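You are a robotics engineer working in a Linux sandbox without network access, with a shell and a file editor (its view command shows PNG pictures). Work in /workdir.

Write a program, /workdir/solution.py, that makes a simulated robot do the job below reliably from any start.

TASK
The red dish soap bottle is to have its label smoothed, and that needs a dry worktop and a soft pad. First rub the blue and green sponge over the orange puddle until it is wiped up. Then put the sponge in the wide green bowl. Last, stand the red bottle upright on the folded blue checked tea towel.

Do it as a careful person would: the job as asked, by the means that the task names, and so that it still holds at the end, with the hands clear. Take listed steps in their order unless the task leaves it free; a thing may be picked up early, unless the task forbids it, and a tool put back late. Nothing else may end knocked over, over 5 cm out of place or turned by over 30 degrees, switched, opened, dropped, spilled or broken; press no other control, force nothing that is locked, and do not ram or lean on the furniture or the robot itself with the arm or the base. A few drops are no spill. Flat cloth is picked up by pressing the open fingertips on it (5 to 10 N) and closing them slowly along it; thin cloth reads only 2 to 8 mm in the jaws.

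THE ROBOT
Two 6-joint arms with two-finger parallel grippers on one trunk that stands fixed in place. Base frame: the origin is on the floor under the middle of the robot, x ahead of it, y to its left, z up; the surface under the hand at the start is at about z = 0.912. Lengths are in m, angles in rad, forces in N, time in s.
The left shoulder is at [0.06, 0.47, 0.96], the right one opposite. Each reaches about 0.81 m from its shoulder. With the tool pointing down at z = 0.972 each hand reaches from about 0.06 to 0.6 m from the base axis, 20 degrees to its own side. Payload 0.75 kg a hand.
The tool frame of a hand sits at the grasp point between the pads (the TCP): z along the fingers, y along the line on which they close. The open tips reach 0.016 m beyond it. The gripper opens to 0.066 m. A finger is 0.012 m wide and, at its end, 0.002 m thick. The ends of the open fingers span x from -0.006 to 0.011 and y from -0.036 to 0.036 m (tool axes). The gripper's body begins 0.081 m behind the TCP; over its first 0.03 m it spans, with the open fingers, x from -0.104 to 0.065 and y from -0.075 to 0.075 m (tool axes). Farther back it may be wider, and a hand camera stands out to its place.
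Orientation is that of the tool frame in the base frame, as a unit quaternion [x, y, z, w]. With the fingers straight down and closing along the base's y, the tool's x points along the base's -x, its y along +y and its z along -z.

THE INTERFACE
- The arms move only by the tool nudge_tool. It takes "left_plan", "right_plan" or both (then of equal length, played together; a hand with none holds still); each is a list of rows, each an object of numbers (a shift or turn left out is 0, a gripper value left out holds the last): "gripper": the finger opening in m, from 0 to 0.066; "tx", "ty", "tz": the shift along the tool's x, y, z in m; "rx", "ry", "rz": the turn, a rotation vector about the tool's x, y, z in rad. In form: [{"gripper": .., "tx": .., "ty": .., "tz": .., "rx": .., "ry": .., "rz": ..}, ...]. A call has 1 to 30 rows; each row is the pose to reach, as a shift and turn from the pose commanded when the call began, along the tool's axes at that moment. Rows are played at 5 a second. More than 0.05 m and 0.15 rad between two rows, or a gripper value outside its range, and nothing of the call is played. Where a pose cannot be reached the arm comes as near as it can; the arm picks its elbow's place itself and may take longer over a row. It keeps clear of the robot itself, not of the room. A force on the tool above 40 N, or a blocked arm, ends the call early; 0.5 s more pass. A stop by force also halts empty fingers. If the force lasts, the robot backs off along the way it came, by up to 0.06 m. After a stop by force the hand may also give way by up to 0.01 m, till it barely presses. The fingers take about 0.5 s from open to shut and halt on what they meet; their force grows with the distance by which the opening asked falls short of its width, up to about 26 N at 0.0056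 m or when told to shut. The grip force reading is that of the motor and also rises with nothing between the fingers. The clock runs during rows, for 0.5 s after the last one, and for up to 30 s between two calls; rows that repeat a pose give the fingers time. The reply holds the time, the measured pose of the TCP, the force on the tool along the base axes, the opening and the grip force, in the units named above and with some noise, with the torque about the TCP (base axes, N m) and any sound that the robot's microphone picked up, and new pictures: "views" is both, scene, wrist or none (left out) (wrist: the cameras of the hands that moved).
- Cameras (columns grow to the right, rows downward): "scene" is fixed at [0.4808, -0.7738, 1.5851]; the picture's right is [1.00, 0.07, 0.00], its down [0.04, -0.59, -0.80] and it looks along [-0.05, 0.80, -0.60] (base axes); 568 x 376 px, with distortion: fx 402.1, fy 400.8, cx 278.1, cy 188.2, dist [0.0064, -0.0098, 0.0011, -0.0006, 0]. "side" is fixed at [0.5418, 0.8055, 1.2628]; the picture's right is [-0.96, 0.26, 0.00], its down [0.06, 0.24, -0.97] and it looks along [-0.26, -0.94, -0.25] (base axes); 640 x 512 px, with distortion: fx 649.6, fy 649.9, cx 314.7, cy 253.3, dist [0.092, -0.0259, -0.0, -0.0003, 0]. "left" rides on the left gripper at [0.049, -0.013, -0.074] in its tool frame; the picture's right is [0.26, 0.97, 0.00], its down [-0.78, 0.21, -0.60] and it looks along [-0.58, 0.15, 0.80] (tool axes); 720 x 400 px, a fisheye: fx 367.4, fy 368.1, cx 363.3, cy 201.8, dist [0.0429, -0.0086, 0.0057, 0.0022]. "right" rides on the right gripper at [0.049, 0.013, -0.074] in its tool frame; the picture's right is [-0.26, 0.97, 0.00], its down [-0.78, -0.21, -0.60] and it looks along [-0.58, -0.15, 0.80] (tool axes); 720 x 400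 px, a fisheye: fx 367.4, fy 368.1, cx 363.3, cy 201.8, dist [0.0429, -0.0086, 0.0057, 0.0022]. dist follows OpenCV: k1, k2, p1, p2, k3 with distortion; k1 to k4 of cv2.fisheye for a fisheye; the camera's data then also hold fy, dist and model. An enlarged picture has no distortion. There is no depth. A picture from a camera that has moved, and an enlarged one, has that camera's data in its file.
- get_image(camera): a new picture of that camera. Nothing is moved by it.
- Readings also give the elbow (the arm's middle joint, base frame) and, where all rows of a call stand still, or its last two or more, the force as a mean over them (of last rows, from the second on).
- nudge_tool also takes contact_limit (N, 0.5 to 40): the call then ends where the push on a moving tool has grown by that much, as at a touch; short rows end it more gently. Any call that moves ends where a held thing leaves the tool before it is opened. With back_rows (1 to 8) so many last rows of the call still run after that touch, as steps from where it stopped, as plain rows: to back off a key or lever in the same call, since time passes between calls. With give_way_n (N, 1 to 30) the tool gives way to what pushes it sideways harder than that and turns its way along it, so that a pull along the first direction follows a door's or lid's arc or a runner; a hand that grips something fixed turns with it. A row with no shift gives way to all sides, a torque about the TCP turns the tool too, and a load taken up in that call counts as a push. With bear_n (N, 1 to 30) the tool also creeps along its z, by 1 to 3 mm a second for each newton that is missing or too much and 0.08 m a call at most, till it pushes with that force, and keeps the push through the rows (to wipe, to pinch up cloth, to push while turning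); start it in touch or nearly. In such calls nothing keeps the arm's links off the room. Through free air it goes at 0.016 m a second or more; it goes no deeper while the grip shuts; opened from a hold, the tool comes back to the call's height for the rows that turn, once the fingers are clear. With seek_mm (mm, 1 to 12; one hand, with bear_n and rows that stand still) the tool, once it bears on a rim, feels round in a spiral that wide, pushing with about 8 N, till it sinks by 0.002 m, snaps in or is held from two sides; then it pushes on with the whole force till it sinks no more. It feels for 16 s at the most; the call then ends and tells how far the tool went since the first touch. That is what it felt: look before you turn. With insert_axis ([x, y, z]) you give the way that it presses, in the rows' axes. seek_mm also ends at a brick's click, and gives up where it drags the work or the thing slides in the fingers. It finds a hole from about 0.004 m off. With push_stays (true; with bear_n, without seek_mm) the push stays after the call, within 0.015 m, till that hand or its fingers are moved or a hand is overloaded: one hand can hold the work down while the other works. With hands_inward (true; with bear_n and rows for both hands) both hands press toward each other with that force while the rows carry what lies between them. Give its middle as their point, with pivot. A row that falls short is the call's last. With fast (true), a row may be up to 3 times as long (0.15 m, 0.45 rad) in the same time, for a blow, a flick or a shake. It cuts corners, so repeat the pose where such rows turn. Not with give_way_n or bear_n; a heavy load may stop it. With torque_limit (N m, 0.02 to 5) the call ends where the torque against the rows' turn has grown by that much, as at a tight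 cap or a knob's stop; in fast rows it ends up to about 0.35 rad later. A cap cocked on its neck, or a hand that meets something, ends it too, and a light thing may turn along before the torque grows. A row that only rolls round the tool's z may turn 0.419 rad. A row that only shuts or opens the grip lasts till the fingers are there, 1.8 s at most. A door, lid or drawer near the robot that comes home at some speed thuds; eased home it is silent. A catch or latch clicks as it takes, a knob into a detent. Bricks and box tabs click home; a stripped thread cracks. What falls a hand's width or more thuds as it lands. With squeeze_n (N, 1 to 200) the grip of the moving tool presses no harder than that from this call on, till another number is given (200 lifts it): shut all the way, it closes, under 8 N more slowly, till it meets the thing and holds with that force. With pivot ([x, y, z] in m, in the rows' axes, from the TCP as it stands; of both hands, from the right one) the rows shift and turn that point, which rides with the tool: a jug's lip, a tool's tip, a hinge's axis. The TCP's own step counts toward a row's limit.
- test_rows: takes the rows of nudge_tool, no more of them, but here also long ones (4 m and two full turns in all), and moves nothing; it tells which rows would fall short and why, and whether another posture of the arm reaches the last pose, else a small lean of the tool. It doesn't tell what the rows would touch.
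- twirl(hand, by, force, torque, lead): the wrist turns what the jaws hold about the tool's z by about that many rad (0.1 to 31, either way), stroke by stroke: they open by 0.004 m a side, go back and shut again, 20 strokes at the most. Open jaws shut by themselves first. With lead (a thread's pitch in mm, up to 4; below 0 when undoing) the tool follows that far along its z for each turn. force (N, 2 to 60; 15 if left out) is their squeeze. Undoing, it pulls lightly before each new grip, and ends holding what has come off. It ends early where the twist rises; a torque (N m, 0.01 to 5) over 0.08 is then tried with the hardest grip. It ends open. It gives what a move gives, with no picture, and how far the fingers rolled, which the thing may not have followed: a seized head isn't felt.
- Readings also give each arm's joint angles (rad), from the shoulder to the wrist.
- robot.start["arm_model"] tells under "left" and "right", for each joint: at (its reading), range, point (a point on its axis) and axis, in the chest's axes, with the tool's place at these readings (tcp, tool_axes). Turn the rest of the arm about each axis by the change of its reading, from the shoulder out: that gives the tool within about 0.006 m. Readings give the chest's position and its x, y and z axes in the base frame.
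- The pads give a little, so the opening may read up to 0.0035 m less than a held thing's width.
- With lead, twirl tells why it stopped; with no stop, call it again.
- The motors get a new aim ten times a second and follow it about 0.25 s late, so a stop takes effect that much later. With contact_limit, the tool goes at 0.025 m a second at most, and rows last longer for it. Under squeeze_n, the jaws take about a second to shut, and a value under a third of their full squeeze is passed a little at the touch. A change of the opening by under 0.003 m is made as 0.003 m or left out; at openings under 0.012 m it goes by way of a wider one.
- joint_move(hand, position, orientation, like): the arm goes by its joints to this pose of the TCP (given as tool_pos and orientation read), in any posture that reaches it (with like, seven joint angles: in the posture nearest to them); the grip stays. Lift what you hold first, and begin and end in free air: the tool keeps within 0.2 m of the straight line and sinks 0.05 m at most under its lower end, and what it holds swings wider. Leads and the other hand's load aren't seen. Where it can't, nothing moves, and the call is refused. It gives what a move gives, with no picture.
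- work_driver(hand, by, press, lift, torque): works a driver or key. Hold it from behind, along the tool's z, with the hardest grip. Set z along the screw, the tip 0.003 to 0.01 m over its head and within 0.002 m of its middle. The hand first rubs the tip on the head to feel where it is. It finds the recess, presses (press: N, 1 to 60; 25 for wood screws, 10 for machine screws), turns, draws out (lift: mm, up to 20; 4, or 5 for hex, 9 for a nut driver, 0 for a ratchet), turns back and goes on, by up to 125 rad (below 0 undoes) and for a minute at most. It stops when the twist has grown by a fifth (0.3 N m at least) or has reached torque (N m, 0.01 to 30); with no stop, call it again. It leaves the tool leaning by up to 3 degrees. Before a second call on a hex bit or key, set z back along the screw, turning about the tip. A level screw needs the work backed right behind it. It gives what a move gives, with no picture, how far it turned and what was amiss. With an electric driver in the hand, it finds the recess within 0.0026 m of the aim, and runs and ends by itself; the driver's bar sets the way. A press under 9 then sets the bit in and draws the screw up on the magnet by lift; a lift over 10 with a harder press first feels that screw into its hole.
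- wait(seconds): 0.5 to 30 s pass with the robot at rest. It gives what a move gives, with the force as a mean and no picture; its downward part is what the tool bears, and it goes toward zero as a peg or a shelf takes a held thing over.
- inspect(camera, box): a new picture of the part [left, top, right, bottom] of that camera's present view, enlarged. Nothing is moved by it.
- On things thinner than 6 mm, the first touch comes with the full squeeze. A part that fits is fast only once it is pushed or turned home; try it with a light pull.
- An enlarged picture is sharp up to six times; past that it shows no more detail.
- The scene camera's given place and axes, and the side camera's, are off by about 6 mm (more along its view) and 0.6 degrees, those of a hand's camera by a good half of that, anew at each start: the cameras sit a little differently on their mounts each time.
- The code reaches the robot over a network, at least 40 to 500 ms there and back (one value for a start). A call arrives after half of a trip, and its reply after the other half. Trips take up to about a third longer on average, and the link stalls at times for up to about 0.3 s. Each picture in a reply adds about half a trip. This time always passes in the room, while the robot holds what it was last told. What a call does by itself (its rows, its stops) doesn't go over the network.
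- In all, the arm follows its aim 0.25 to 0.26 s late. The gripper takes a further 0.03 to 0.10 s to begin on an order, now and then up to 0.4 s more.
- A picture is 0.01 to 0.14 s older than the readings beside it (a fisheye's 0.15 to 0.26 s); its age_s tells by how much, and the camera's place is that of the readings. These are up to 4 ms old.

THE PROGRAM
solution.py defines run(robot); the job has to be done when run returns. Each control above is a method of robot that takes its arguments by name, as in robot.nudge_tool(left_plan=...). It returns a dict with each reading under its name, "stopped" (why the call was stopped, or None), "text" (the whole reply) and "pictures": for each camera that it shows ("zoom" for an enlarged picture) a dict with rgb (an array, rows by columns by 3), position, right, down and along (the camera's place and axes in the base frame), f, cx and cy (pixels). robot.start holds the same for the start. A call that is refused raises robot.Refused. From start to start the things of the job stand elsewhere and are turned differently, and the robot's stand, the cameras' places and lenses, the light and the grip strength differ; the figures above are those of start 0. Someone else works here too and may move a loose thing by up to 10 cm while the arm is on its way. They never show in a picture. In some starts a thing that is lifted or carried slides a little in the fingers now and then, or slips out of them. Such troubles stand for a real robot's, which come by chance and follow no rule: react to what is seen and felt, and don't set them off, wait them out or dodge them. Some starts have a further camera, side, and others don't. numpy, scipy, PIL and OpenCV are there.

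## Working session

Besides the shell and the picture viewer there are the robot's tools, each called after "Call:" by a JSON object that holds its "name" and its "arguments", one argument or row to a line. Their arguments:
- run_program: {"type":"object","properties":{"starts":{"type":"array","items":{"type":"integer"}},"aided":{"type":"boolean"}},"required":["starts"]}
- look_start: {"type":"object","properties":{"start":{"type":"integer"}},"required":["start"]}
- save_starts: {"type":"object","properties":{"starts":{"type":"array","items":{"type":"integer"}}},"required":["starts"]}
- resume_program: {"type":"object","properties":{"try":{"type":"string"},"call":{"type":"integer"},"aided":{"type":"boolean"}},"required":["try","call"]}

Start 0 reads:
time: 0.0
left_tool_pos: [0.279, 0.0806, 1.1465]
left_orientation: [0.001, 1.0, 0.005, -0.003]
left_wrist_force: [0.1, 0.2, 0.7]
left_moment: [-0.05, -0.04, 0.0]
left_gripper_width: 0.0659
left_grasp_force: 0.0
left_joint angles: [1.058, 0.454, 0.0, 0.621, 0.0, 2.079, 1.056]
left_elbow: [0.1508, 0.3091, 1.204]
right_tool_pos: [0.2613, -0.1261, 1.1471]
right_orientation: [-0.002, 1.0, -0.003, -0.004]
right_wrist_force: [0.8, -0.2, 0.7]
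right_moment: [0.05, -0.04, -0.01]
right_gripper_width: 0.0659
right_grasp_force: 0.1
right_joint angles: [1.038, 0.206, 0.0, 1.005, 0.005, 1.941, 1.037]
right_elbow: [0.121, -0.3671, 1.2421]
chest position: [0.0001, 0.0001, 0.96]
chest axes: [[1.0, 0.0, 0.0], [0.0, 1.0, 0.0], [0.0, 0.0, 1.0]]
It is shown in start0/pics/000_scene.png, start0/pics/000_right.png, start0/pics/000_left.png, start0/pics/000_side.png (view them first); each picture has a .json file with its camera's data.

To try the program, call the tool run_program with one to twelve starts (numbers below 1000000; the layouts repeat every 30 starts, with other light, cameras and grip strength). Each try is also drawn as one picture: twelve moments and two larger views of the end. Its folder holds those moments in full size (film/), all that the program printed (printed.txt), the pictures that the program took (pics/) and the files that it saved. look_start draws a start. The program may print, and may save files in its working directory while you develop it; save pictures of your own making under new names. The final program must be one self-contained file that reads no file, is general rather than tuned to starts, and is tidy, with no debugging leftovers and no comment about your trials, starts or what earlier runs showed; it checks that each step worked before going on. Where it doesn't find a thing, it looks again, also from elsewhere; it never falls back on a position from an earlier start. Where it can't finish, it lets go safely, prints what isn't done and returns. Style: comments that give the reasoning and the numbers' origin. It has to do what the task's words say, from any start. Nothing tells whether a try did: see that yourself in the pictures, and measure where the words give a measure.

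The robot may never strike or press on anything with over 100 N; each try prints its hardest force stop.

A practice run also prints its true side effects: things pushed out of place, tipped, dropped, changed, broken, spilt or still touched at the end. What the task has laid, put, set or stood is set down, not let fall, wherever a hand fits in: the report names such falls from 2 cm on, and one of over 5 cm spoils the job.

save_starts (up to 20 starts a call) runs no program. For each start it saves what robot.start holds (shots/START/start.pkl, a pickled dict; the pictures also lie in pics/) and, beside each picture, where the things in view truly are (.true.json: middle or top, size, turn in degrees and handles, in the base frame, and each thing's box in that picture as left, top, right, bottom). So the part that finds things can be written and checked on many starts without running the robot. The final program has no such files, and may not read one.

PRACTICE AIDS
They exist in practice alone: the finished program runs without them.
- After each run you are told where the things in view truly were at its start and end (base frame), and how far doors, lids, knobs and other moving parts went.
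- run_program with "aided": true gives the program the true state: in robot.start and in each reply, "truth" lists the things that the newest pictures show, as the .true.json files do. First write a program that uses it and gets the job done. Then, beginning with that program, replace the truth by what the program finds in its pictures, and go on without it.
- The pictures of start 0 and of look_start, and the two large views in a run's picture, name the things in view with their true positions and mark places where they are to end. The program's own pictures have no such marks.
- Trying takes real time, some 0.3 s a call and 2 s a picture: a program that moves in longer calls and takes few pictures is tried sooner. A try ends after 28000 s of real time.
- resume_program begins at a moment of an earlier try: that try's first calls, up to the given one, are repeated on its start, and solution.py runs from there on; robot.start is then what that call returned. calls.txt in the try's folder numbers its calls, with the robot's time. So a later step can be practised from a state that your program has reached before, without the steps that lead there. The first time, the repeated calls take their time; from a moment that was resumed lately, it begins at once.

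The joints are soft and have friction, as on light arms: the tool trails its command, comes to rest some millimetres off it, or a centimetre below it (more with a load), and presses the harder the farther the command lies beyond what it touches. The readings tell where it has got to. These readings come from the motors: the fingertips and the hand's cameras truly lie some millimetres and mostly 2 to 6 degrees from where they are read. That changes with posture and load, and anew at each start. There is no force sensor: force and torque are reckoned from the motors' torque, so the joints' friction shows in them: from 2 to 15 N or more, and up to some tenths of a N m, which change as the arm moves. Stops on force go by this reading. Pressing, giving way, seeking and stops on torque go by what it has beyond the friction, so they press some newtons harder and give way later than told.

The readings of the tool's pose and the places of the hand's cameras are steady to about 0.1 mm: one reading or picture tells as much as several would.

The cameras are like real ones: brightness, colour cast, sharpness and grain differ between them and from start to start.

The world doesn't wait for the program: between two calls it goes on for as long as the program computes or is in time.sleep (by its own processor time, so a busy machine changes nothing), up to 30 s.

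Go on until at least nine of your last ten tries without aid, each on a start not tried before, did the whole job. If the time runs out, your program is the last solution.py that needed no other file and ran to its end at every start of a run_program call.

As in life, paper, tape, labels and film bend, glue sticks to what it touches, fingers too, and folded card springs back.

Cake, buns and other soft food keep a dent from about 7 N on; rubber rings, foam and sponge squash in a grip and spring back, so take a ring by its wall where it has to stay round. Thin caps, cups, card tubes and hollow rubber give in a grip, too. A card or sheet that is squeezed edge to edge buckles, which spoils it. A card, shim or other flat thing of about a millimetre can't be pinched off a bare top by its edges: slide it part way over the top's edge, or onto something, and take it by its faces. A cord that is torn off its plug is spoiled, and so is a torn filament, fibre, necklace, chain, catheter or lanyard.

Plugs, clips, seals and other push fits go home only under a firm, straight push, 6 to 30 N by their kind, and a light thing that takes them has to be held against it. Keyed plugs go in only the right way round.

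```bash
cd /workdir; ls -laR . | head -50; cat start0/pics/*.json; nproc; free -g; python3 -c "import cv2, scipy, numpy, sys; print(cv2.__version__, scipy.__version__, numpy.__version__, sys.version)"; pip list 2>/dev/null
```

```text
.:
total 16
drwxr-xr-x  4 agent agent 4096 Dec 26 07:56 .
drwxr-xr-x 22 root  root  4096 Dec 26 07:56 ..
drwxr-xr-x  2 agent agent 4096 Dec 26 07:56 pics
drwxr-xr-x  3 agent agent 4096 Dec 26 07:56 start0

./pics:
total 8
drwxr-xr-x 2 agent agent 4096 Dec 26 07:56 .
drwxr-xr-x 4 agent agent 4096 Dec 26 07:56 ..

./start0:
total 12
drwxr-xr-x 3 agent agent 4096 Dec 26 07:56 .
drwxr-xr-x 4 agent agent 4096 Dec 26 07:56 ..
drwxr-xr-x 2 agent agent 4096 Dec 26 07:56 pics

./start0/pics:
total 1556
drwxr-xr-x 2 agent agent   4096 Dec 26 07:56 .
drwxr-xr-x 3 agent agent   4096 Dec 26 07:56 ..
-rw-r--r-- 1 agent agent    273 Jan  1  1970 000_left.json
-rw-r--r-- 1 agent agent 433171 Jan  1  1970 000_left.png
-rw-r--r-- 1 agent agent    277 Jan  1  1970 000_right.json
-rw-r--r-- 1 agent agent 450710 Jan  1  1970 000_right.png
-rw-r--r-- 1 agent agent    277 Jan  1  1970 000_scene.json
-rw-r--r-- 1 agent agent 262575 Jan  1  1970 000_scene.png
-rw-r--r-- 1 agent agent    273 Jan  1  1970 000_side.json
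-rw-r--r-- 1 agent agent 410843 Jan  1  1970 000_side.png
{"position": [0.2307, 0.0686, 1.2203], "right": [-0.2545, 0.9671, 0.0114], "down": [0.7789, 0.1979, 0.5951], "along": [0.5732, 0.1603, -0.8036], "f": 367.4, "cx": 363.3, "cy": 201.8, "fy": 368.1, "dist": [0.0429, -0.0086, 0.0057, 0.0022], "model": "fisheye", "age_s": 0.25}{"position": [0.2136, -0.1134, 1.2206], "right": [0.2532, 0.9674, -0.0078], "down": [0.7814, -0.1998, 0.5912], "along": [0.5703, -0.1558, -0.8064], "f": 367.4, "cx": 363.3, "cy": 201.8, "fy": 368.1, "dist": [0.0429, -0.0086, 0.0057, 0.0022], "model": "fisheye", "age_s": 0.201}{"position": [0.4808, -0.7738, 1.5851], "right": [0.9978, 0.0666, 0.0], "down": [0.0396, -0.5941, -0.8034], "along": [-0.0535, 0.8017, -0.5954], "f": 402.1, "cx": 278.1, "cy": 188.2, "fy": 400.8, "dist": [0.0064, -0.0098, 0.0011, -0.0006, 0], "model": "radial", "age_s": 0.085}{"position": [0.5418, 0.8055, 1.2628], "right": [-0.9646, 0.2638, 0.0], "down": [0.0648, 0.2369, -0.9694], "along": [-0.2557, -0.935, -0.2456], "f": 649.6, "cx": 314.7, "cy": 253.3, "fy": 649.9, "dist": [0.092, -0.0259, -0.0, -0.0003, 0], "model": "radial", "age_s": 0.102}2
               total        used        free      shared  buff/cache   available
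Mem:               3           0           3           0           0           3
Swap:              0           0           0
4.12.0 1.16.1 2.3.5 3.13.15 (main, Aug  5 2026, 12:25:43) [GCC 15.3.0]
```

View /workdir/start0/pics/000_scene.png

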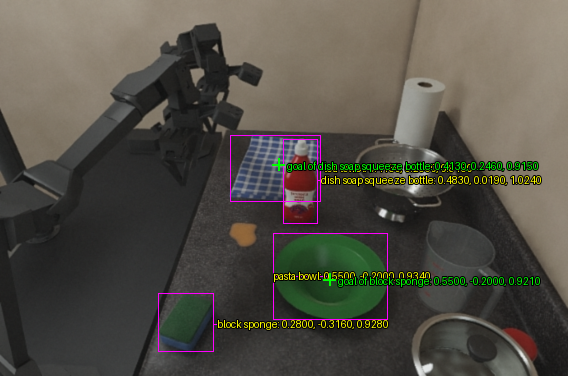

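View /workdir/start0/pics/000_right.png

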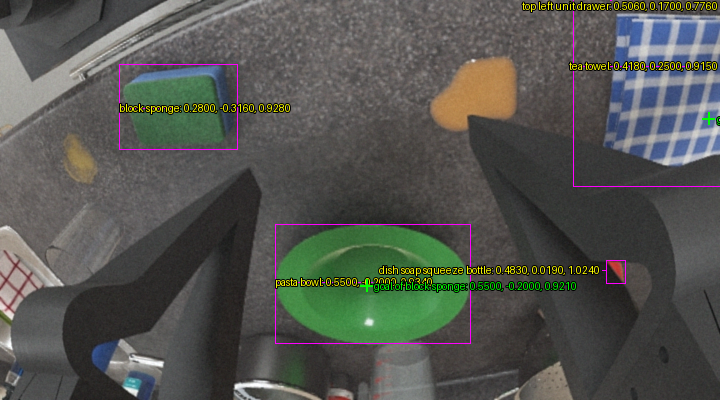

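View /workdir/start0/pics/000_left.png

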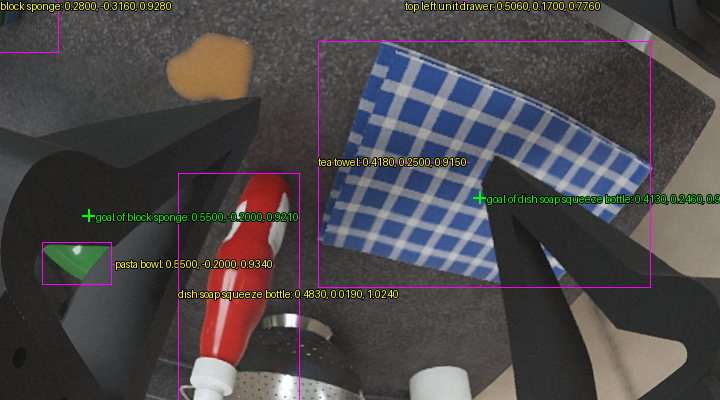

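View /workdir/start0/pics/000_side.png

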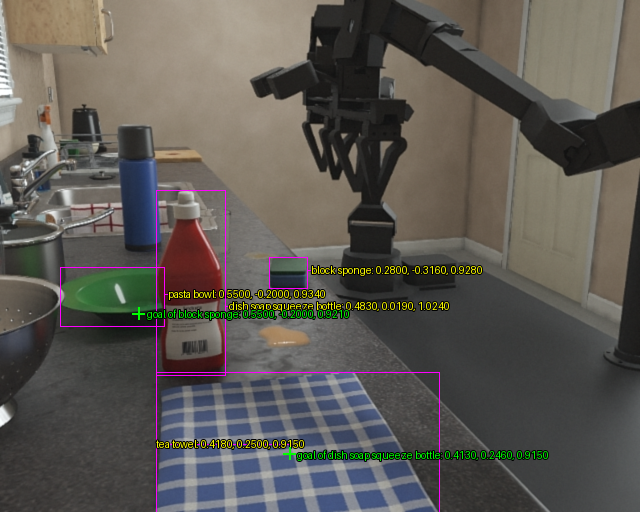

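Call:
{"name": "save_starts", "arguments": {
  "starts": [0,1,2,3,4,5,6,7,8,9,10,11,12,13,14,15,16,17,18,19]
}}

```text
shots/0: start.pkl, pics/000_scene.true.json, pics/000_right.true.json, pics/000_left.true.json, pics/000_side.true.json
shots/1: start.pkl, pics/000_scene.true.json, pics/000_right.true.json, pics/000_left.true.json, pics/000_side.true.json
shots/2: start.pkl, pics/000_scene.true.json, pics/000_right.true.json, pics/000_left.true.json, pics/000_side.true.json
shots/3: start.pkl, pics/000_scene.true.json, pics/000_right.true.json, pics/000_left.true.json, pics/000_side.true.json
shots/4: start.pkl, pics/000_scene.true.json, pics/000_right.true.json, pics/000_left.true.json, pics/000_side.true.json
shots/5: start.pkl, pics/000_scene.true.json, pics/000_right.true.json, pics/000_left.true.json, pics/000_side.true.json
shots/6: start.pkl, pics/000_scene.true.json, pics/000_right.true.json, pics/000_left.true.json, pics/000_side.true.json
shots/7: start.pkl, pics/000_scene.true.json, pics/000_right.true.json, pics/000_left.true.json, pics/000_side.true.json
shots/8: start.pkl, pics/000_scene.true.json, pics/000_right.true.json, pics/000_left.true.json, pics/000_side.true.json
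shots/9: start.pkl, pics/000_scene.true.json, pics/000_right.true.json, pics/000_left.true.json, pics/000_side.true.json
shots/10: start.pkl, pics/000_scene.true.json, pics/000_right.true.json, pics/000_left.true.json, pics/000_side.true.json
shots/11: start.pkl, pics/000_scene.true.json, pics/000_right.true.json, pics/000_left.true.json, pics/000_side.true.json
shots/12: start.pkl, pics/000_scene.true.json, pics/000_right.true.json, pics/000_left.true.json, pics/000_side.true.json
shots/13: start.pkl, pics/000_scene.true.json, pics/000_right.true.json, pics/000_left.true.json, pics/000_side.true.json
shots/14: start.pkl, pics/000_scene.true.json, pics/000_right.true.json, pics/000_left.true.json, pics/000_side.true.json
shots/15: start.pkl, pics/000_scene.true.json, pics/000_right.true.json, pics/000_left.true.json, pics/000_side.true.json
shots/16: start.pkl, pics/000_scene.true.json, pics/000_right.true.json, pics/000_left.true.json, pics/000_side.true.json
shots/17: start.pkl, pics/000_scene.true.json, pics/000_right.true.json, pics/000_left.true.json, pics/000_side.true.json
shots/18: start.pkl, pics/000_scene.true.json, pics/000_right.true.json, pics/000_left.true.json, pics/000_side.true.json
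shots/19: start.pkl, pics/000_scene.true.json, pics/000_right.true.json, pics/000_left.true.json, pics/000_side.true.json
```

Call:
{"name": "save_starts", "arguments": {
  "starts": [20,21,22,23,24,25,26,27,28,29,30,31,32,33,34,35,36,37,38,39]
}}

```text
shots/20: start.pkl, pics/000_scene.true.json, pics/000_right.true.json, pics/000_left.true.json, pics/000_side.true.json
shots/21: start.pkl, pics/000_scene.true.json, pics/000_right.true.json, pics/000_left.true.json, pics/000_side.true.json
shots/22: start.pkl, pics/000_scene.true.json, pics/000_right.true.json, pics/000_left.true.json, pics/000_side.true.json
shots/23: start.pkl, pics/000_scene.true.json, pics/000_right.true.json, pics/000_left.true.json, pics/000_side.true.json
shots/24: start.pkl, pics/000_scene.true.json, pics/000_right.true.json, pics/000_left.true.json, pics/000_side.true.json
shots/25: start.pkl, pics/000_scene.true.json, pics/000_right.true.json, pics/000_left.true.json, pics/000_side.true.json
shots/26: start.pkl, pics/000_scene.true.json, pics/000_right.true.json, pics/000_left.true.json, pics/000_side.true.json
shots/27: start.pkl, pics/000_scene.true.json, pics/000_right.true.json, pics/000_left.true.json, pics/000_side.true.json
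shots/28: start.pkl, pics/000_scene.true.json, pics/000_right.true.json, pics/000_left.true.json, pics/000_side.true.json
shots/29: start.pkl, pics/000_scene.true.json, pics/000_right.true.json, pics/000_left.true.json, pics/000_side.true.json
shots/30: start.pkl, pics/000_scene.true.json, pics/000_right.true.json, pics/000_left.true.json, pics/000_side.true.json
shots/31: start.pkl, pics/000_scene.true.json, pics/000_right.true.json, pics/000_left.true.json, pics/000_side.true.json
shots/32: start.pkl, pics/000_scene.true.json, pics/000_right.true.json, pics/000_left.true.json, pics/000_side.true.json
shots/33: start.pkl, pics/000_scene.true.json, pics/000_right.true.json, pics/000_left.true.json, pics/000_side.true.json
shots/34: start.pkl, pics/000_scene.true.json, pics/000_right.true.json, pics/000_left.true.json, pics/000_side.true.json
shots/35: start.pkl, pics/000_scene.true.json, pics/000_right.true.json, pics/000_left.true.json, pics/000_side.true.json
shots/36: start.pkl, pics/000_scene.true.json, pics/000_right.true.json, pics/000_left.true.json, pics/000_side.true.json
shots/37: start.pkl, pics/000_scene.true.json, pics/000_right.true.json, pics/000_left.true.json, pics/000_side.true.json
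shots/38: start.pkl, pics/000_scene.true.json, pics/000_right.true.json, pics/000_left.true.json, pics/000_side.true.json
shots/39: start.pkl, pics/000_scene.true.json, pics/000_right.true.json, pics/000_left.true.json, pics/000_side.true.json
```

```bash
cd /workdir; ls -R shots/0; cat shots/0/pics/000_scene.true.json; echo; cat shots/0/pics/000_right.true.json; python3 -c "
import pickle
s=pickle.load(open('shots/0/start.pkl','rb'))
for k,v in s.items():
    if k=='pictures':
        for c,p in v.items(): print(c,{a:(b.shape if hasattr(b,'shape') else b) for a,b in p.items()})
    else: print(k,repr(v))
"
```

```text
shots/0:
pics
start.pkl

shots/0/pics:
000_left.json
000_left.png
000_left.true.json
000_right.json
000_right.png
000_right.true.json
000_scene.json
000_scene.png
000_scene.true.json
000_side.json
000_side.png
000_side.true.json
{"time_s": 0.0, "things": [{"name": "block sponge", "centre": [0.28, -0.316, 0.928], "corners": [[0.321, -0.281, 0.941], [0.263, -0.265, 0.915], [0.239, -0.351, 0.915], [0.297, -0.367, 0.915]], "top_z": 0.944, "box": [158, 293, 213, 351]}, {"name": "pasta bowl", "centre": [0.55, -0.2, 0.934], "size": [0.23, 0.226, 0.045], "yaw": -90.0, "tilt": 0, "foot_top_z": [0.912, 0.957], "box": [273, 233, 387, 319]}, {"name": "dish soap squeeze bottle", "centre": [0.483, 0.019, 1.024], "size": [0.078, 0.05, 0.225], "yaw": -1.0, "tilt": 0, "foot_top_z": [0.912, 1.137], "box": [283, 139, 317, 223]}, {"name": "tea towel", "centre": [0.418, 0.25, 0.915], "corners": [[0.547, 0.407, 0.913], [0.319, 0.422, 0.914], [0.293, 0.092, 0.913], [0.524, 0.08, 0.913]], "top_z": 0.928, "own_corners": [[0.293, 0.092, 0.913], [0.298, 0.093, 0.915], [0.297, 0.1, 0.916], [0.297, 0.105, 0.918]], "lies_open": 0.26, "box": [230, 135, 320, 201]}, {"name": "top left unit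 drawer", "centre": [0.506, 0.17, 0.776], "handles": [[0.203, 0.17, 0.796]], "moves": "slides", "axis": [-1.0, 0.0, 0.0], "now": 0.0, "shut_open": [0.0, 0.6]}]}
{"time_s": 0.0, "things": [{"name": "block sponge", "centre": [0.28, -0.316, 0.928], "corners": [[0.321, -0.281, 0.941], [0.263, -0.265, 0.915], [0.239, -0.351, 0.915], [0.297, -0.367, 0.915]], "top_z": 0.944, "box": [119, 64, 237, 149]}, {"name": "pasta bowl", "centre": [0.55, -0.2, 0.934], "size": [0.23, 0.226, 0.045], "yaw": -90.0, "tilt": 0, "foot_top_z": [0.912, 0.957], "box": [275, 224, 470, 343]}, {"name": "dish soap squeeze bottle", "centre": [0.483, 0.019, 1.024], "size": [0.078, 0.05, 0.225], "yaw": -1.0, "tilt": 0, "foot_top_z": [0.912, 1.137], "box": [606, 260, 625, 283]}, {"name": "tea towel", "centre": [0.418, 0.25, 0.915], "corners": [[0.547, 0.407, 0.913], [0.319, 0.422, 0.914], [0.293, 0.092, 0.913], [0.524, 0.08, 0.913]], "top_z": 0.928, "own_corners": [[0.293, 0.092, 0.913], [0.298, 0.093, 0.915], [0.297, 0.1, 0.916], [0.297, 0.105, 0.918]], "lies_open": 0.26, "box": [573, -52, 805, 186]}, {"name": "top left unit drawer", "centre": [0.506, 0.17, 0.776], "handles": [[0.203, 0.17, 0.796]], "moves": "slides", "axis": [-1.0, 0.0, 0.0], "now": 0.0, "shut_open": [0.0, 0.6], "box": [541, -123, 682, -34]}]}stopped None
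text 'time: 0.0\nleft_tool_pos: [0.279, 0.0806, 1.1465]\nleft_orientation: [0.001, 1.0, 0.005, -0.003]\nleft_wrist_force: [0.1, 0.2, 0.7]\nleft_moment: [-0.05, -0.04, 0.0]\nleft_gripper_width: 0.0659\nleft_grasp_force: 0.0\nleft_joint angles: [1.058, 0.454, 0.0, 0.621, 0.0, 2.079, 1.056]\nleft_elbow: [0.1508, 0.3091, 1.204]\nright_tool_pos: [0.2613, -0.1261, 1.1471]\nright_orientation: [-0.002, 1.0, -0.003, -0.004]\nright_wrist_force: [0.8, -0.2, 0.7]\nright_moment: [0.05, -0.04, -0.01]\nright_gripper_width: 0.0659\nright_grasp_force: 0.1\nright_joint angles: [1.038, 0.206, 0.0, 1.005, 0.005, 1.941, 1.037]\nright_elbow: [0.121, -0.3671, 1.2421]\nchest position: [0.0001, 0.0001, 0.96]\nchest axes: [[1.0, 0.0, 0.0], [0.0, 1.0, 0.0], [0.0, 0.0, 1.0]]'
time 0.0
left_tool_pos [0.279, 0.0806, 1.1465]
left_orientation [0.001, 1.0, 0.005, -0.003]
left_wrist_force [0.1, 0.2, 0.7]
left_moment [-0.05, -0.04, 0.0]
left_gripper_width 0.0659
left_grasp_force 0.0
left_joint angles [1.058, 0.454, 0.0, 0.621, 0.0, 2.079, 1.056]
left_elbow [0.1508, 0.3091, 1.204]
right_tool_pos [0.2613, -0.1261, 1.1471]
right_orientation [-0.002, 1.0, -0.003, -0.004]
right_wrist_force [0.8, -0.2, 0.7]
right_moment [0.05, -0.04, -0.01]
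right_gripper_width 0.0659
right_grasp_force 0.1
right_joint angles [1.038, 0.206, 0.0, 1.005, 0.005, 1.941, 1.037]
right_elbow [0.121, -0.3671, 1.2421]
chest position [0.0001, 0.0001, 0.96]
chest axes [[1.0, 0.0, 0.0], [0.0, 1.0, 0.0], [0.0, 0.0, 1.0]]
scene {'position': (3,), 'right': (3,), 'down': (3,), 'along': (3,), 'f': 402.1, 'cx': 278.1, 'cy': 188.2, 'fy': 400.8, 'dist': (5,), 'model': 'radial', 'age_s': 0.085, 'rgb': (376, 568, 3)}
right {'position': (3,), 'right': (3,), 'down': (3,), 'along': (3,), 'f': 367.4, 'cx': 363.3, 'cy': 201.8, 'fy': 368.1, 'dist': (4,), 'model': 'fisheye', 'age_s': 0.201, 'rgb': (400, 720, 3)}
left {'position': (3,), 'right': (3,), 'down': (3,), 'along': (3,), 'f': 367.4, 'cx': 363.3, 'cy': 201.8, 'fy': 368.1, 'dist': (4,), 'model': 'fisheye', 'age_s': 0.25, 'rgb': (400, 720, 3)}
side {'position': (3,), 'right': (3,), 'down': (3,), 'along': (3,), 'f': 649.6, 'cx': 314.7, 'cy': 253.3, 'fy': 649.9, 'dist': (5,), 'model': 'radial', 'age_s': 0.102, 'rgb': (512, 640, 3)}
arm_model {'left': {'at': [1.05819, 0.45379, 0.0, 0.62134, 0.0, 2.07834, 1.0561], 'range': [[-3.05433, 3.05433], [-1.81514, 1.22173], [0.0, 0.0], [0.03491, 3.10669], [-3.05433, 3.05433], [-1.8326, 2.19911], [-3.05433, 3.05433]], 'point': [[0.06, 0.47, -0.0481], [0.06, 0.47, 0.0], [0.06, 0.47, 0.0], [0.1508, 0.3088, 0.2435], [0.237, 0.1554, 0.3387], [0.2802, 0.0788, 0.3862], [0.2796, 0.0799, 0.2815]], 'axis': [[0.0, 0.0, -1.0], [0.8715, 0.4905, 0.0], [0.0, 0.0, 0.0], [0.8715, 0.4905, 0.0], [-0.4314, 0.7665, -0.4757], [0.8715, 0.4904, 0.0], [0.0058, -0.0103, 0.9999]], 'slides': [False, False, False, False, False, False, False], 'tcp': [0.2791, 0.0808, 0.1865], 'tool_axes': [[-1.0, 0.0013, 0.005], [0.0014, 0.9999, 0.0103], [-0.005, 0.0103, -0.9999]]}, 'right': {'at': [1.03899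, 0.2056, 0.0, 1.00618, 0.00559, 1.94028, 1.03725], 'range': [[-3.05433, 3.05433], [-1.81514, 1.22173], [0.0, 0.0], [0.03491, 3.10669], [-3.05433, 3.05433], [-1.8326, 2.19911], [-3.05433, 3.05433]], 'point': [[0.06, -0.47, -0.048], [0.06, -0.47, 0.0], [0.06, -0.47, 0.0], [0.1206, -0.367, 0.2815], [0.2156, -0.2056, 0.3518], [0.263, -0.1249, 0.387], [0.262, -0.1256, 0.2822]], 'axis': [[0.0, 0.0, 1.0], [-0.8619, 0.5071, 0.0], [0.0, 0.0, 0.0], [-0.8619, 0.5071, 0.0], [0.4748, 0.8069, 0.3514], [-0.8629, 0.5054, 0.0052], [-0.0098, -0.0063, -0.9999]], 'slides': [False, False, False, False, False, False, False], 'tcp': [0.2612, -0.1262, 0.1872], 'tool_axes': [[-1.0, -0.0029, 0.009], [-0.003, 1.0, -0.0063], [-0.009, -0.0063, -0.9999]]}}
```

```bash
cd /workdir; mkdir -p dev; cat > dev/sheet.py <<'E'
import pickle,sys,numpy as np,cv2
def sheet(starts,cam,out,cols=3,scale=1.0):
    ims=[]
    for s in starts:
        d=pickle.load(open(f'shots/{s}/start.pkl','rb'))
        if cam not in d['pictures']: continue
        im=d['pictures'][cam]['rgb'][:,:,::-1].copy()
        im=cv2.resize(im,(int(568*scale),int(376*scale)))
        cv2.putText(im,str(s),(5,25),0,0.9,(0,255,255),2)
        ims.append(im)
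    while len(ims)%cols: ims.append(np.zeros_like(ims[0]))
    cv2.imwrite(out,np.vstack([np.hstack(ims[i:i+cols]) for i in range(0,len(ims),cols)]))
if __name__=='__main__':
    sheet(range(0,12),'scene','dev/s0.png')
    sheet(range(12,24),'scene','dev/s1.png')
    sheet(range(24,36),'scene','dev/s2.png')
E
python3 dev/sheet.py; python3 - <<'E'
import pickle,json,glob
for s in range(40):
    d=pickle.load(open(f'shots/{s}/start.pkl','rb'))
    T={}
    for f in glob.glob(f'shots/{s}/pics/*.true.json'):
        for t in json.load(open(f))['things']: T[t['name']]=t
    p=d['pictures']
    print(s,{c:p[c]['rgb'].shape[:2] for c in p}, 'scene',p['scene']['position'],p['scene']['f'], 'L',d['left_tool_pos'],'R',d['right_tool_pos'])
    for n,t in T.items():
        print('    ',n,t['centre'],t.get('size',''),t.get('yaw',''),t.get('foot_top_z',t.get('top_z','')))
E
```

```text
0 {'scene': (376, 568), 'right': (400, 720), 'left': (400, 720), 'side': (512, 640)} scene [ 0.4808 -0.7738  1.5851] 402.1 L [0.279, 0.0806, 1.1465] R [0.2613, -0.1261, 1.1471]
     block sponge [0.28, -0.316, 0.928]   0.944
     pasta bowl [0.55, -0.2, 0.934] [0.23, 0.226, 0.045] -90.0 [0.912, 0.957]
     dish soap squeeze bottle [0.483, 0.019, 1.024] [0.078, 0.05, 0.225] -1.0 [0.912, 1.137]
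     tea towel [0.418, 0.25, 0.915]   0.928
     top left unit drawer [0.506, 0.17, 0.776]   
1 {'scene': (376, 568), 'right': (400, 720), 'left': (400, 720), 'side': (512, 640)} scene [0.7796 0.361  1.8188] 459.7 L [0.2815, 0.0712, 1.1464] R [0.2614, -0.1265, 1.1474]
     block sponge [0.333, -0.234, 0.928]   0.944
     pasta bowl [0.6, -0.2, 0.934] [0.23, 0.226, 0.045] -90.0 [0.912, 0.957]
     dish soap squeeze bottle [0.492, 0.023, 1.024] [0.078, 0.05, 0.225] 85.0 [0.912, 1.137]
     tea towel [0.468, 0.25, 0.915]   0.928
     dishwasher program dial [0.285, -0.395, 0.795]   
2 {'scene': (376, 568), 'right': (400, 720), 'left': (400, 720), 'side': (512, 640)} scene [ 0.8022 -0.4585  1.7015] 341.5 L [0.278, 0.084, 1.1462] R [0.2666, -0.1147, 1.147]
     block sponge [0.303, -0.248, 0.928]   0.944
     pasta bowl [0.55, -0.15, 0.934] [0.23, 0.226, 0.045] -90.0 [0.912, 0.957]
     dish soap squeeze bottle [0.526, 0.047, 1.024] [0.078, 0.05, 0.225] -71.0 [0.912, 1.137]
     tea towel [0.418, 0.3, 0.915]   0.928
3 {'scene': (376, 568), 'right': (400, 720), 'left': (400, 720), 'side': (512, 640)} scene [ 0.7403 -0.7294  1.6184] 357.3 L [0.2803, 0.0771, 1.1461] R [0.2854, -0.2096, 1.148]
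     block sponge [0.467, -0.315, 0.928]   0.944
     pasta bowl [0.65, -0.25, 0.934] [0.23, 0.226, 0.045] -90.0 [0.912, 0.957]
     dish soap squeeze bottle [0.63, -0.084, 1.024] [0.078, 0.05, 0.225] -2.0 [0.912, 1.137]
     tea towel [0.518, 0.2, 0.915]   0.928
     dishwasher program dial [0.335, -0.445, 0.795]   
4 {'scene': (376, 568), 'right': (400, 720), 'left': (400, 720), 'side': (512, 640)} scene [ 0.8503 -0.6423  1.5694] 367.1 L [0.2738, 0.0984, 1.1471] R [0.2568, -0.1347, 1.1471]
     block sponge [0.339, -0.168, 0.928]   0.944
     pasta bowl [0.6, -0.2, 0.934] [0.23, 0.226, 0.045] -90.0 [0.912, 0.957]
     dish soap squeeze bottle [0.563, -0.024, 1.024] [0.078, 0.05, 0.225] 101.0 [0.912, 1.137]
     tea towel [0.468, 0.25, 0.915]   0.928
     dishwasher program dial [0.285, -0.395, 0.795]   
5 {'scene': (376, 568), 'right': (400, 720), 'left': (400, 720), 'side': (512, 640)} scene [-0.107   0.8775  1.7972] 513.3 L [0.2755, 0.0932, 1.147] R [0.2614, -0.1253, 1.1475]
     block sponge [0.332, -0.26, 0.928]   0.944
     pasta bowl [0.55, -0.15, 0.934] [0.23, 0.226, 0.045] -90.0 [0.912, 0.957]
     dish soap squeeze bottle [0.467, 0.081, 1.024] [0.078, 0.05, 0.225] -121.0 [0.912, 1.137]
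     tea towel [0.418, 0.3, 0.915]   0.928
     dishwasher program dial [0.235, -0.345, 0.795]   
     tumbler [0.39, -0.49, 0.958] [0.08, 0.078, 0.092] -90.0 [0.912, 1.004]
6 {'scene': (376, 568), 'right': (400, 720), 'left': (400, 720), 'side': (512, 640)} scene [ 0.4984 -0.9568  1.8965] 513.3 L [0.2733, 0.0992, 1.1465] R [0.2574, -0.1335, 1.1469]
     block sponge [0.488, -0.197, 0.928]   0.944
     pasta bowl [0.65, -0.2, 0.934] [0.23, 0.226, 0.045] -90.0 [0.912, 0.957]
     dish soap squeeze bottle [0.638, 0.029, 1.024] [0.078, 0.05, 0.225] 169.0 [0.912, 1.137]
     tea towel [0.518, 0.25, 0.915]   0.928
     dishwasher program dial [0.335, -0.395, 0.795]   
7 {'scene': (376, 568), 'right': (400, 720), 'left': (400, 720), 'side': (512, 640)} scene [ 0.3164 -0.7663  1.6655] 424.8 L [0.2832, 0.0667, 1.1458] R [0.2798, -0.2175, 1.1472]
     block sponge [0.364, -0.32, 0.928]   0.944
     pasta bowl [0.65, -0.25, 0.934] [0.23, 0.226, 0.045] -90.0 [0.912, 0.957]
     dish soap squeeze bottle [0.588, -0.03, 1.024] [0.078, 0.05, 0.225] 148.0 [0.912, 1.137]
     tea towel [0.518, 0.2, 0.915]   0.928
     dishwasher program dial [0.335, -0.445, 0.795]   
8 {'scene': (376, 568), 'right': (400, 720), 'left': (400, 720), 'side': (512, 640)} scene [ 0.2268 -1.0448  1.687 ] 513.3 L [0.2585, 0.1326, 1.1468] R [0.2766, -0.0891, 1.1459]
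     block sponge [0.406, -0.136, 0.928]   0.944
     pasta bowl [0.65, -0.15, 0.934] [0.23, 0.226, 0.045] -90.0 [0.912, 0.957]
     dish soap squeeze bottle [0.58, 0.028, 1.024] [0.078, 0.05, 0.225] 15.0 [0.912, 1.137]
     tea towel [0.518, 0.3, 0.915]   0.928
     dishwasher program dial [0.335, -0.345, 0.795]   
9 {'scene': (376, 568), 'right': (400, 720), 'left': (400, 720), 'side': (512, 640)} scene [0.7783 0.3403 1.8301] 425.3 L [0.2602, 0.1275, 1.147] R [0.2678, -0.1113, 1.1463]
     block sponge [0.306, -0.244, 0.928]   0.944
     pasta bowl [0.6, -0.15, 0.934] [0.23, 0.226, 0.045] -90.0 [0.912, 0.957]
     dish soap squeeze bottle [0.531, 0.086, 1.024] [0.078, 0.05, 0.225] -10.0 [0.912, 1.137]
     tea towel [0.468, 0.3, 0.915]   0.928
     dishwasher program dial [0.285, -0.345, 0.795]   
10 {'scene': (376, 568), 'right': (400, 720), 'left': (400, 720), 'side': (512, 640)} scene [ 0.7019 -0.6555  1.6897] 368.5 L [0.2745, 0.0948, 1.1466] R [0.2698, -0.1074, 1.1461]
     block sponge [0.377, -0.235, 0.928]   0.944
     pasta bowl [0.65, -0.2, 0.934] [0.23, 0.226, 0.045] -90.0 [0.912, 0.957]
     dish soap squeeze bottle [0.601, 0.043, 1.024] [0.078, 0.05, 0.225] -174.0 [0.912, 1.137]
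     tea towel [0.518, 0.25, 0.915]   0.928
     dishwasher power button [0.344, -0.335, 0.789]   
11 {'scene': (376, 568), 'right': (400, 720), 'left': (400, 720), 'side': (512, 640)} scene [0.1711 0.6984 1.8113] 513.3 L [0.3005, 0.4698, 1.1579] R [0.2959, -0.1955, 1.1476]
     block sponge [0.355, -0.325, 0.928]   0.944
     pasta bowl [0.65, -0.25, 0.934] [0.23, 0.226, 0.045] -90.0 [0.912, 0.957]
     dish soap squeeze bottle [0.604, -0.078, 1.024] [0.078, 0.05, 0.225] 165.0 [0.912, 1.137]
     tea towel [0.518, 0.2, 0.915]   0.928
     dishwasher program dial [0.335, -0.445, 0.795]   
12 {'scene': (376, 568), 'right': (400, 720), 'left': (400, 720), 'side': (512, 640)} scene [ 0.1534 -0.6516  1.6966] 485.8 L [0.278, 0.0856, 1.1456] R [0.2662, -0.1153, 1.1467]
     block sponge [0.332, -0.173, 0.928]   0.944
     pasta bowl [0.6, -0.2, 0.934] [0.23, 0.226, 0.045] -90.0 [0.912, 0.957]
     dish soap squeeze bottle [0.554, 0.042, 1.024] [0.078, 0.05, 0.225] -16.0 [0.912, 1.137]
     tea towel [0.468, 0.25, 0.915]   0.928
13 {'scene': (376, 568), 'right': (400, 720), 'left': (400, 720), 'side': (512, 640)} scene [ 0.6285 -0.6853  1.6684] 376.0 L [0.2696, 0.1089, 1.1467] R [0.3074, -0.1752, 1.147]
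     block sponge [0.32, -0.2, 0.928]   0.944
     pasta bowl [0.6, -0.2, 0.934] [0.23, 0.226, 0.045] -90.0 [0.912, 0.957]
     dish soap squeeze bottle [0.59, -0.007, 1.024] [0.078, 0.05, 0.225] -167.0 [0.912, 1.137]
     tea towel [0.468, 0.25, 0.915]   0.928
     dishwasher program dial [0.285, -0.395, 0.795]   
     tumbler [0.44, -0.54, 0.958] [0.08, 0.078, 0.092] -90.0 [0.912, 1.004]
14 {'scene': (376, 568), 'right': (400, 720), 'left': (400, 720), 'side': (512, 640)} scene [ 0.5885 -0.5589  1.7786] 327.6 L [0.281, 0.0736, 1.1467] R [0.3038, -0.1822, 1.1472]
     block sponge [0.412, -0.336, 0.928]   0.944
     pasta bowl [0.6, -0.2, 0.934] [0.23, 0.226, 0.045] -90.0 [0.912, 0.957]
     dish soap squeeze bottle [0.531, -0.03, 1.024] [0.078, 0.05, 0.225] 100.0 [0.912, 1.137]
     tea towel [0.468, 0.25, 0.915]   0.928
     tumbler [0.44, -0.54, 0.958] [0.08, 0.078, 0.092] -90.0 [0.912, 1.004]
15 {'scene': (376, 568), 'right': (400, 720), 'left': (400, 720), 'side': (512, 640)} scene [ 0.5535 -0.762   1.5568] 407.8 L [0.3005, 0.4701, 1.1576] R [0.3036, -0.1822, 1.1477]
     block sponge [0.341, -0.272, 0.928]   0.944
     pasta bowl [0.6, -0.2, 0.934] [0.23, 0.226, 0.045] -90.0 [0.912, 0.957]
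     dish soap squeeze bottle [0.591, -0.001, 1.024] [0.078, 0.05, 0.225] 16.0 [0.912, 1.137]
     tea towel [0.468, 0.25, 0.915]   0.928
     tumbler [0.44, -0.54, 0.958] [0.08, 0.078, 0.092] -90.0 [0.912, 1.004]
16 {'scene': (376, 568), 'right': (400, 720), 'left': (400, 720), 'side': (512, 640)} scene [ 0.7966 -0.5369  1.7238] 340.4 L [0.2756, 0.0922, 1.1466] R [0.2574, -0.1342, 1.1476]
     block sponge [0.324, -0.193, 0.928]   0.944
     pasta bowl [0.6, -0.2, 0.934] [0.23, 0.226, 0.045] -90.0 [0.912, 0.957]
     dish soap squeeze bottle [0.527, -0.031, 1.024] [0.078, 0.05, 0.225] 84.0 [0.912, 1.137]
     tea towel [0.468, 0.25, 0.915]   0.928
     dishwasher program dial [0.285, -0.395, 0.795]   
17 {'scene': (376, 568), 'right': (400, 720), 'left': (400, 720), 'side': (512, 640)} scene [0.8075 0.4943 1.6887] 472.7 L [0.2786, 0.0825, 1.1466] R [0.2576, -0.1326, 1.1468]
     block sponge [0.34, -0.215, 0.928]   0.944
     pasta bowl [0.55, -0.15, 0.934] [0.23, 0.226, 0.045] -90.0 [0.912, 0.957]
     dish soap squeeze bottle [0.452, 0.037, 1.024] [0.078, 0.05, 0.225] -91.0 [0.912, 1.137]
     tea towel [0.418, 0.3, 0.915]   0.928
     tumbler [0.39, -0.49, 0.958] [0.08, 0.078, 0.092] -90.0 [0.912, 1.004]
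18 {'scene': (376, 568), 'right': (400, 720), 'left': (400, 720), 'side': (512, 640)} scene [-0.002   0.8391  1.8808] 513.3 L [0.2641, 0.1212, 1.1464] R [0.2769, -0.0874, 1.1459]
     block sponge [0.423, -0.119, 0.928]   0.944
     pasta bowl [0.65, -0.15, 0.934] [0.23, 0.226, 0.045] -90.0 [0.912, 0.957]
     dish soap squeeze bottle [0.589, 0.045, 1.024] [0.078, 0.05, 0.225] 41.0 [0.912, 1.137]
     tea towel [0.518, 0.3, 0.915]   0.928
     dishwasher program dial [0.335, -0.345, 0.795]   
19 {'scene': (376, 568), 'right': (400, 720), 'left': (400, 720), 'side': (512, 640)} scene [0.6263 0.6445 1.6484] 460.4 L [0.255, 0.1386, 1.1471] R [0.2644, -0.1194, 1.1472]
     block sponge [0.348, -0.195, 0.928]   0.944
     pasta bowl [0.55, -0.15, 0.934] [0.23, 0.226, 0.045] -90.0 [0.912, 0.957]
     dish soap squeeze bottle [0.491, 0.084, 1.024] [0.078, 0.05, 0.225] -81.0 [0.912, 1.137]
     tea towel [0.418, 0.3, 0.915]   0.928
     tumbler [0.39, -0.49, 0.958] [0.08, 0.078, 0.092] -90.0 [0.912, 1.004]
20 {'scene': (376, 568), 'right': (400, 720), 'left': (400, 720), 'side': (512, 640)} scene [0.5902 0.6888 1.5839] 461.2 L [0.2775, 0.0851, 1.1458] R [0.3109, -0.1694, 1.1471]
     block sponge [0.368, -0.282, 0.928]   0.944
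     pasta bowl [0.6, -0.2, 0.934] [0.23, 0.226, 0.045] -90.0 [0.912, 0.957]
     dish soap squeeze bottle [0.553, -0.02, 1.024] [0.078, 0.05, 0.225] 177.0 [0.912, 1.137]
     tea towel [0.468, 0.25, 0.915]   0.928
     dishwasher program dial [0.285, -0.395, 0.795]   
     tumbler [0.44, -0.54, 0.958] [0.08, 0.078, 0.092] -90.0 [0.912, 1.004]
21 {'scene': (376, 568), 'right': (400, 720), 'left': (400, 720), 'side': (512, 640)} scene [ 0.2752 -0.5861  1.7046] 411.2 L [0.2749, 0.0922, 1.1459] R [0.2615, -0.126, 1.1686]
     block sponge [0.433, -0.231, 0.928]   0.944
     pasta bowl [0.65, -0.15, 0.934] [0.23, 0.226, 0.045] -90.0 [0.912, 0.957]
     dish soap squeeze bottle [0.629, 0.053, 1.024] [0.078, 0.05, 0.225] -40.0 [0.912, 1.137]
     tea towel [0.518, 0.3, 0.915]   0.928
     dishwasher program dial [0.335, -0.345, 0.795]   
22 {'scene': (376, 568), 'right': (400, 720), 'left': (400, 720), 'side': (512, 640)} scene [ 0.8964 -0.844   1.9265] 488.6 L [0.2726, 0.1018, 1.1469] R [0.264, -0.1208, 1.1696]
     block sponge [0.393, -0.292, 0.928]   0.944
     pasta bowl [0.65, -0.2, 0.934] [0.23, 0.226, 0.045] -90.0 [0.912, 0.957]
     dish soap squeeze bottle [0.608, 0.008, 1.024] [0.078, 0.05, 0.225] -89.0 [0.912, 1.137]
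     tea towel [0.518, 0.25, 0.915]   0.928
23 {'scene': (376, 568), 'right': (400, 720), 'left': (400, 720), 'side': (512, 640)} scene [ 0.3873 -0.8467  1.5452] 468.6 L [0.2789, 0.0812, 1.1459] R [0.2995, -0.1902, 1.1468]
     block sponge [0.287, -0.251, 0.928]   0.944
     pasta bowl [0.55, -0.25, 0.934] [0.23, 0.226, 0.045] -90.0 [0.912, 0.957]
     dish soap squeeze bottle [0.49, -0.045, 1.024] [0.078, 0.05, 0.225] -127.0 [0.912, 1.137]
     tea towel [0.418, 0.2, 0.915]   0.928
     dishwasher power button [0.244, -0.385, 0.789]   
     top left unit drawer [0.506, 0.12, 0.776]   
     dishwasher program dial [0.235, -0.445, 0.795]   
24 {'scene': (376, 568), 'right': (400, 720), 'left': (400, 720), 'side': (512, 640)} scene [ 0.8148 -0.349   1.8199] 327.4 L [0.2719, 0.1027, 1.146] R [0.3053, -0.1796, 1.1475]
     block sponge [0.385, -0.275, 0.928]   0.944
     pasta bowl [0.6, -0.2, 0.934] [0.23, 0.226, 0.045] -90.0 [0.912, 0.957]
     dish soap squeeze bottle [0.556, 0.031, 1.024] [0.078, 0.05, 0.225] 92.0 [0.912, 1.137]
     tea towel [0.468, 0.25, 0.915]   0.928
     tumbler [0.44, -0.54, 0.958] [0.08, 0.078, 0.092] -90.0 [0.912, 1.004]
25 {'scene': (376, 568), 'right': (400, 720), 'left': (400, 720), 'side': (512, 640)} scene [ 0.2151 -0.7472  1.618 ] 469.0 L [0.2824, 0.0698, 1.146] R [0.2596, -0.1292, 1.1474]
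     block sponge [0.305, -0.231, 0.928]   0.944
     pasta bowl [0.6, -0.2, 0.934] [0.23, 0.226, 0.045] -90.0 [0.912, 0.957]
     dish soap squeeze bottle [0.58, -0.024, 1.024] [0.078, 0.05, 0.225] 134.0 [0.912, 1.137]
     tea towel [0.468, 0.25, 0.915]   0.928
     dishwasher program dial [0.285, -0.395, 0.795]   
26 {'scene': (376, 568), 'right': (400, 720), 'left': (400, 720), 'side': (512, 640)} scene [0.3307 0.6885 1.5574] 429.2 L [0.282, 0.0715, 1.1453] R [0.2612, -0.1261, 1.1464]
     block sponge [0.346, -0.314, 0.928]   0.944
     pasta bowl [0.55, -0.2, 0.934] [0.23, 0.226, 0.045] -90.0 [0.912, 0.957]
     dish soap squeeze bottle [0.472, 0.013, 1.024] [0.078, 0.05, 0.225] 107.0 [0.912, 1.137]
     tea towel [0.418, 0.25, 0.915]   0.928
     top left unit drawer [0.506, 0.17, 0.776]   
27 {'scene': (376, 568), 'right': (400, 720), 'left': (400, 720), 'side': (512, 640)} scene [0.6183 0.6931 1.5423] 459.7 L [0.2788, 0.0818, 1.1464] R [0.3038, -0.1825, 1.1472]
     block sponge [0.355, -0.308, 0.928]   0.944
     pasta bowl [0.6, -0.2, 0.934] [0.23, 0.226, 0.045] -90.0 [0.912, 0.957]
     dish soap squeeze bottle [0.519, 0.007, 1.024] [0.078, 0.05, 0.225] -171.0 [0.912, 1.137]
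     tea towel [0.468, 0.25, 0.915]   0.928
     tumbler [0.44, -0.54, 0.958] [0.08, 0.078, 0.092] -90.0 [0.912, 1.004]
28 {'scene': (376, 568), 'right': (400, 720), 'left': (400, 720), 'side': (512, 640)} scene [ 0.5111 -0.5756  1.7691] 374.8 L [0.2837, 0.0644, 1.1456] R [0.259, -0.13, 1.1468]
     block sponge [0.375, -0.267, 0.928]   0.944
     pasta bowl [0.55, -0.2, 0.934] [0.23, 0.226, 0.045] -90.0 [0.912, 0.957]
     dish soap squeeze bottle [0.493, -0.02, 1.024] [0.078, 0.05, 0.225] -155.0 [0.912, 1.137]
     tea towel [0.418, 0.25, 0.915]   0.928
     top left unit drawer [0.506, 0.17, 0.776]   
29 {'scene': (376, 568), 'right': (400, 720), 'left': (400, 720), 'side': (512, 640)} scene [0.8119 0.8042 1.5787] 513.3 L [0.3001, 0.4702, 1.158] R [0.3075, -0.1768, 1.1474]
     block sponge [0.413, -0.264, 0.928]   0.944
     pasta bowl [0.6, -0.25, 0.934] [0.23, 0.226, 0.045] -90.0 [0.912, 0.957]
     dish soap squeeze bottle [0.585, -0.072, 1.024] [0.078, 0.05, 0.225] -21.0 [0.912, 1.137]
     tea towel [0.468, 0.2, 0.915]   0.928
30 {'scene': (376, 568), 'right': (400, 720), 'left': (400, 720), 'side': (512, 640)} scene [ 0.3241 -0.6926  1.7043] 380.6 L [0.2739, 0.0957, 1.1466] R [0.2852, -0.2097, 1.1477]
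     block sponge [0.28, -0.316, 0.928]   0.944
     pasta bowl [0.55, -0.2, 0.934] [0.23, 0.226, 0.045] -90.0 [0.912, 0.957]
     dish soap squeeze bottle [0.483, 0.019, 1.024] [0.078, 0.05, 0.225] -1.0 [0.912, 1.137]
     tea towel [0.418, 0.25, 0.915]   0.928
     tumbler [0.39, -0.54, 0.958] [0.08, 0.078, 0.092] -90.0 [0.912, 1.004]
     top left unit drawer [0.506, 0.17, 0.776]   
31 {'scene': (376, 568), 'right': (400, 720), 'left': (400, 720), 'side': (512, 640)} scene [ 0.8671 -0.2545  1.8328] 342.0 L [0.2721, 0.1011, 1.1464] R [0.2606, -0.1276, 1.1476]
     block sponge [0.333, -0.234, 0.928]   0.944
     pasta bowl [0.6, -0.2, 0.934] [0.23, 0.226, 0.045] -90.0 [0.912, 0.957]
     dish soap squeeze bottle [0.492, 0.023, 1.024] [0.078, 0.05, 0.225] 85.0 [0.912, 1.137]
     tea towel [0.468, 0.25, 0.915]   0.928
     dishwasher program dial [0.285, -0.395, 0.795]   
32 {'scene': (376, 568), 'right': (400, 720), 'left': (400, 720), 'side': (512, 640)} scene [0.7249 0.6205 1.6223] 458.3 L [0.2616, 0.1248, 1.1469] R [0.2737, -0.0955, 1.1465]
     block sponge [0.303, -0.248, 0.928]   0.944
     pasta bowl [0.55, -0.15, 0.934] [0.23, 0.226, 0.045] -90.0 [0.912, 0.957]
     dish soap squeeze bottle [0.526, 0.047, 1.024] [0.078, 0.05, 0.225] -71.0 [0.912, 1.137]
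     tea towel [0.418, 0.3, 0.915]   0.928
     dishwasher power button [0.244, -0.285, 0.789]   
33 {'scene': (376, 568), 'right': (400, 720), 'left': (400, 720), 'side': (512, 640)} scene [0.3338 0.7455 1.7588] 513.3 L [0.3005, 0.4699, 1.1582] R [0.3091, -0.173, 1.1472]
     block sponge [0.467, -0.315, 0.928]   0.944
     pasta bowl [0.65, -0.25, 0.934] [0.23, 0.226, 0.045] -90.0 [0.912, 0.957]
     dish soap squeeze bottle [0.63, -0.084, 1.024] [0.078, 0.05, 0.225] -2.0 [0.912, 1.137]
     tea towel [0.518, 0.2, 0.915]   0.928
     dishwasher program dial [0.335, -0.445, 0.795]   
34 {'scene': (376, 568), 'right': (400, 720), 'left': (400, 720), 'side': (512, 640)} scene [ 0.1928 -0.6744  1.6814] 490.5 L [0.2767, 0.0903, 1.1469] R [0.2598, -0.1282, 1.1464]
     block sponge [0.339, -0.168, 0.928]   0.944
     pasta bowl [0.6, -0.2, 0.934] [0.23, 0.226, 0.045] -90.0 [0.912, 0.957]
     dish soap squeeze bottle [0.563, -0.024, 1.024] [0.078, 0.05, 0.225] 101.0 [0.912, 1.137]
     tea towel [0.468, 0.25, 0.915]   0.928
     dishwasher program dial [0.285, -0.395, 0.795]   
35 {'scene': (376, 568), 'right': (400, 720), 'left': (400, 720), 'side': (512, 640)} scene [0.7184 0.5999 1.6253] 448.6 L [0.2677, 0.1116, 1.147] R [0.2631, -0.1218, 1.1472]
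     block sponge [0.332, -0.26, 0.928]   0.944
     pasta bowl [0.55, -0.15, 0.934] [0.23, 0.226, 0.045] -90.0 [0.912, 0.957]
     dish soap squeeze bottle [0.467, 0.081, 1.024] [0.078, 0.05, 0.225] -121.0 [0.912, 1.137]
     tea towel [0.418, 0.3, 0.915]   0.928
     tumbler [0.39, -0.49, 0.958] [0.08, 0.078, 0.092] -90.0 [0.912, 1.004]
36 {'scene': (376, 568), 'right': (400, 720), 'left': (400, 720), 'side': (512, 640)} scene [0.7575 0.6381 1.5951] 479.7 L [0.2776, 0.0865, 1.146] R [0.3096, -0.1719, 1.1469]
     block sponge [0.488, -0.197, 0.928]   0.944
     pasta bowl [0.65, -0.2, 0.934] [0.23, 0.226, 0.045] -90.0 [0.912, 0.957]
     dish soap squeeze bottle [0.638, 0.029, 1.024] [0.078, 0.05, 0.225] 169.0 [0.912, 1.137]
     tea towel [0.518, 0.25, 0.915]   0.928
     dishwasher program dial [0.335, -0.395, 0.795]   
37 {'scene': (376, 568), 'right': (400, 720), 'left': (400, 720), 'side': (512, 640)} scene [ 0.275  -0.804   1.5743] 433.4 L [0.3008, 0.4699, 1.1587] R [0.307, -0.1779, 1.147]
     block sponge [0.364, -0.32, 0.928]   0.944
     pasta bowl [0.65, -0.25, 0.934] [0.23, 0.226, 0.045] -90.0 [0.912, 0.957]
     dish soap squeeze bottle [0.588, -0.03, 1.024] [0.078, 0.05, 0.225] 148.0 [0.912, 1.137]
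     tea towel [0.518, 0.2, 0.915]   0.928
     dishwasher program dial [0.335, -0.445, 0.795]   
38 {'scene': (376, 568), 'right': (400, 720), 'left': (400, 720), 'side': (512, 640)} scene [ 0.7467 -0.5362  1.7292] 335.9 L [0.2733, 0.0987, 1.1465] R [0.2632, -0.122, 1.1467]
     block sponge [0.406, -0.136, 0.928]   0.944
     pasta bowl [0.65, -0.15, 0.934] [0.23, 0.226, 0.045] -90.0 [0.912, 0.957]
     dish soap squeeze bottle [0.58, 0.028, 1.024] [0.078, 0.05, 0.225] 16.0 [0.912, 1.137]
     tea towel [0.518, 0.3, 0.915]   0.928
     dishwasher program dial [0.335, -0.345, 0.795]   
39 {'scene': (376, 568), 'right': (400, 720), 'left': (400, 720), 'side': (512, 640)} scene [ 0.1602 -0.4587  1.8334] 361.5 L [0.2652, 0.1173, 1.1467] R [0.2555, -0.1367, 1.1469]
     block sponge [0.306, -0.244, 0.928]   0.944
     pasta bowl [0.6, -0.15, 0.934] [0.23, 0.226, 0.045] -90.0 [0.912, 0.957]
     dish soap squeeze bottle [0.531, 0.086, 1.024] [0.078, 0.05, 0.225] -10.0 [0.912, 1.137]
     tea towel [0.468, 0.3, 0.915]   0.928
     dishwasher program dial [0.285, -0.345, 0.795]   
     tumbler [0.44, -0.49, 0.958] [0.08, 0.078, 0.092] -90.0 [0.912, 1.004]
```

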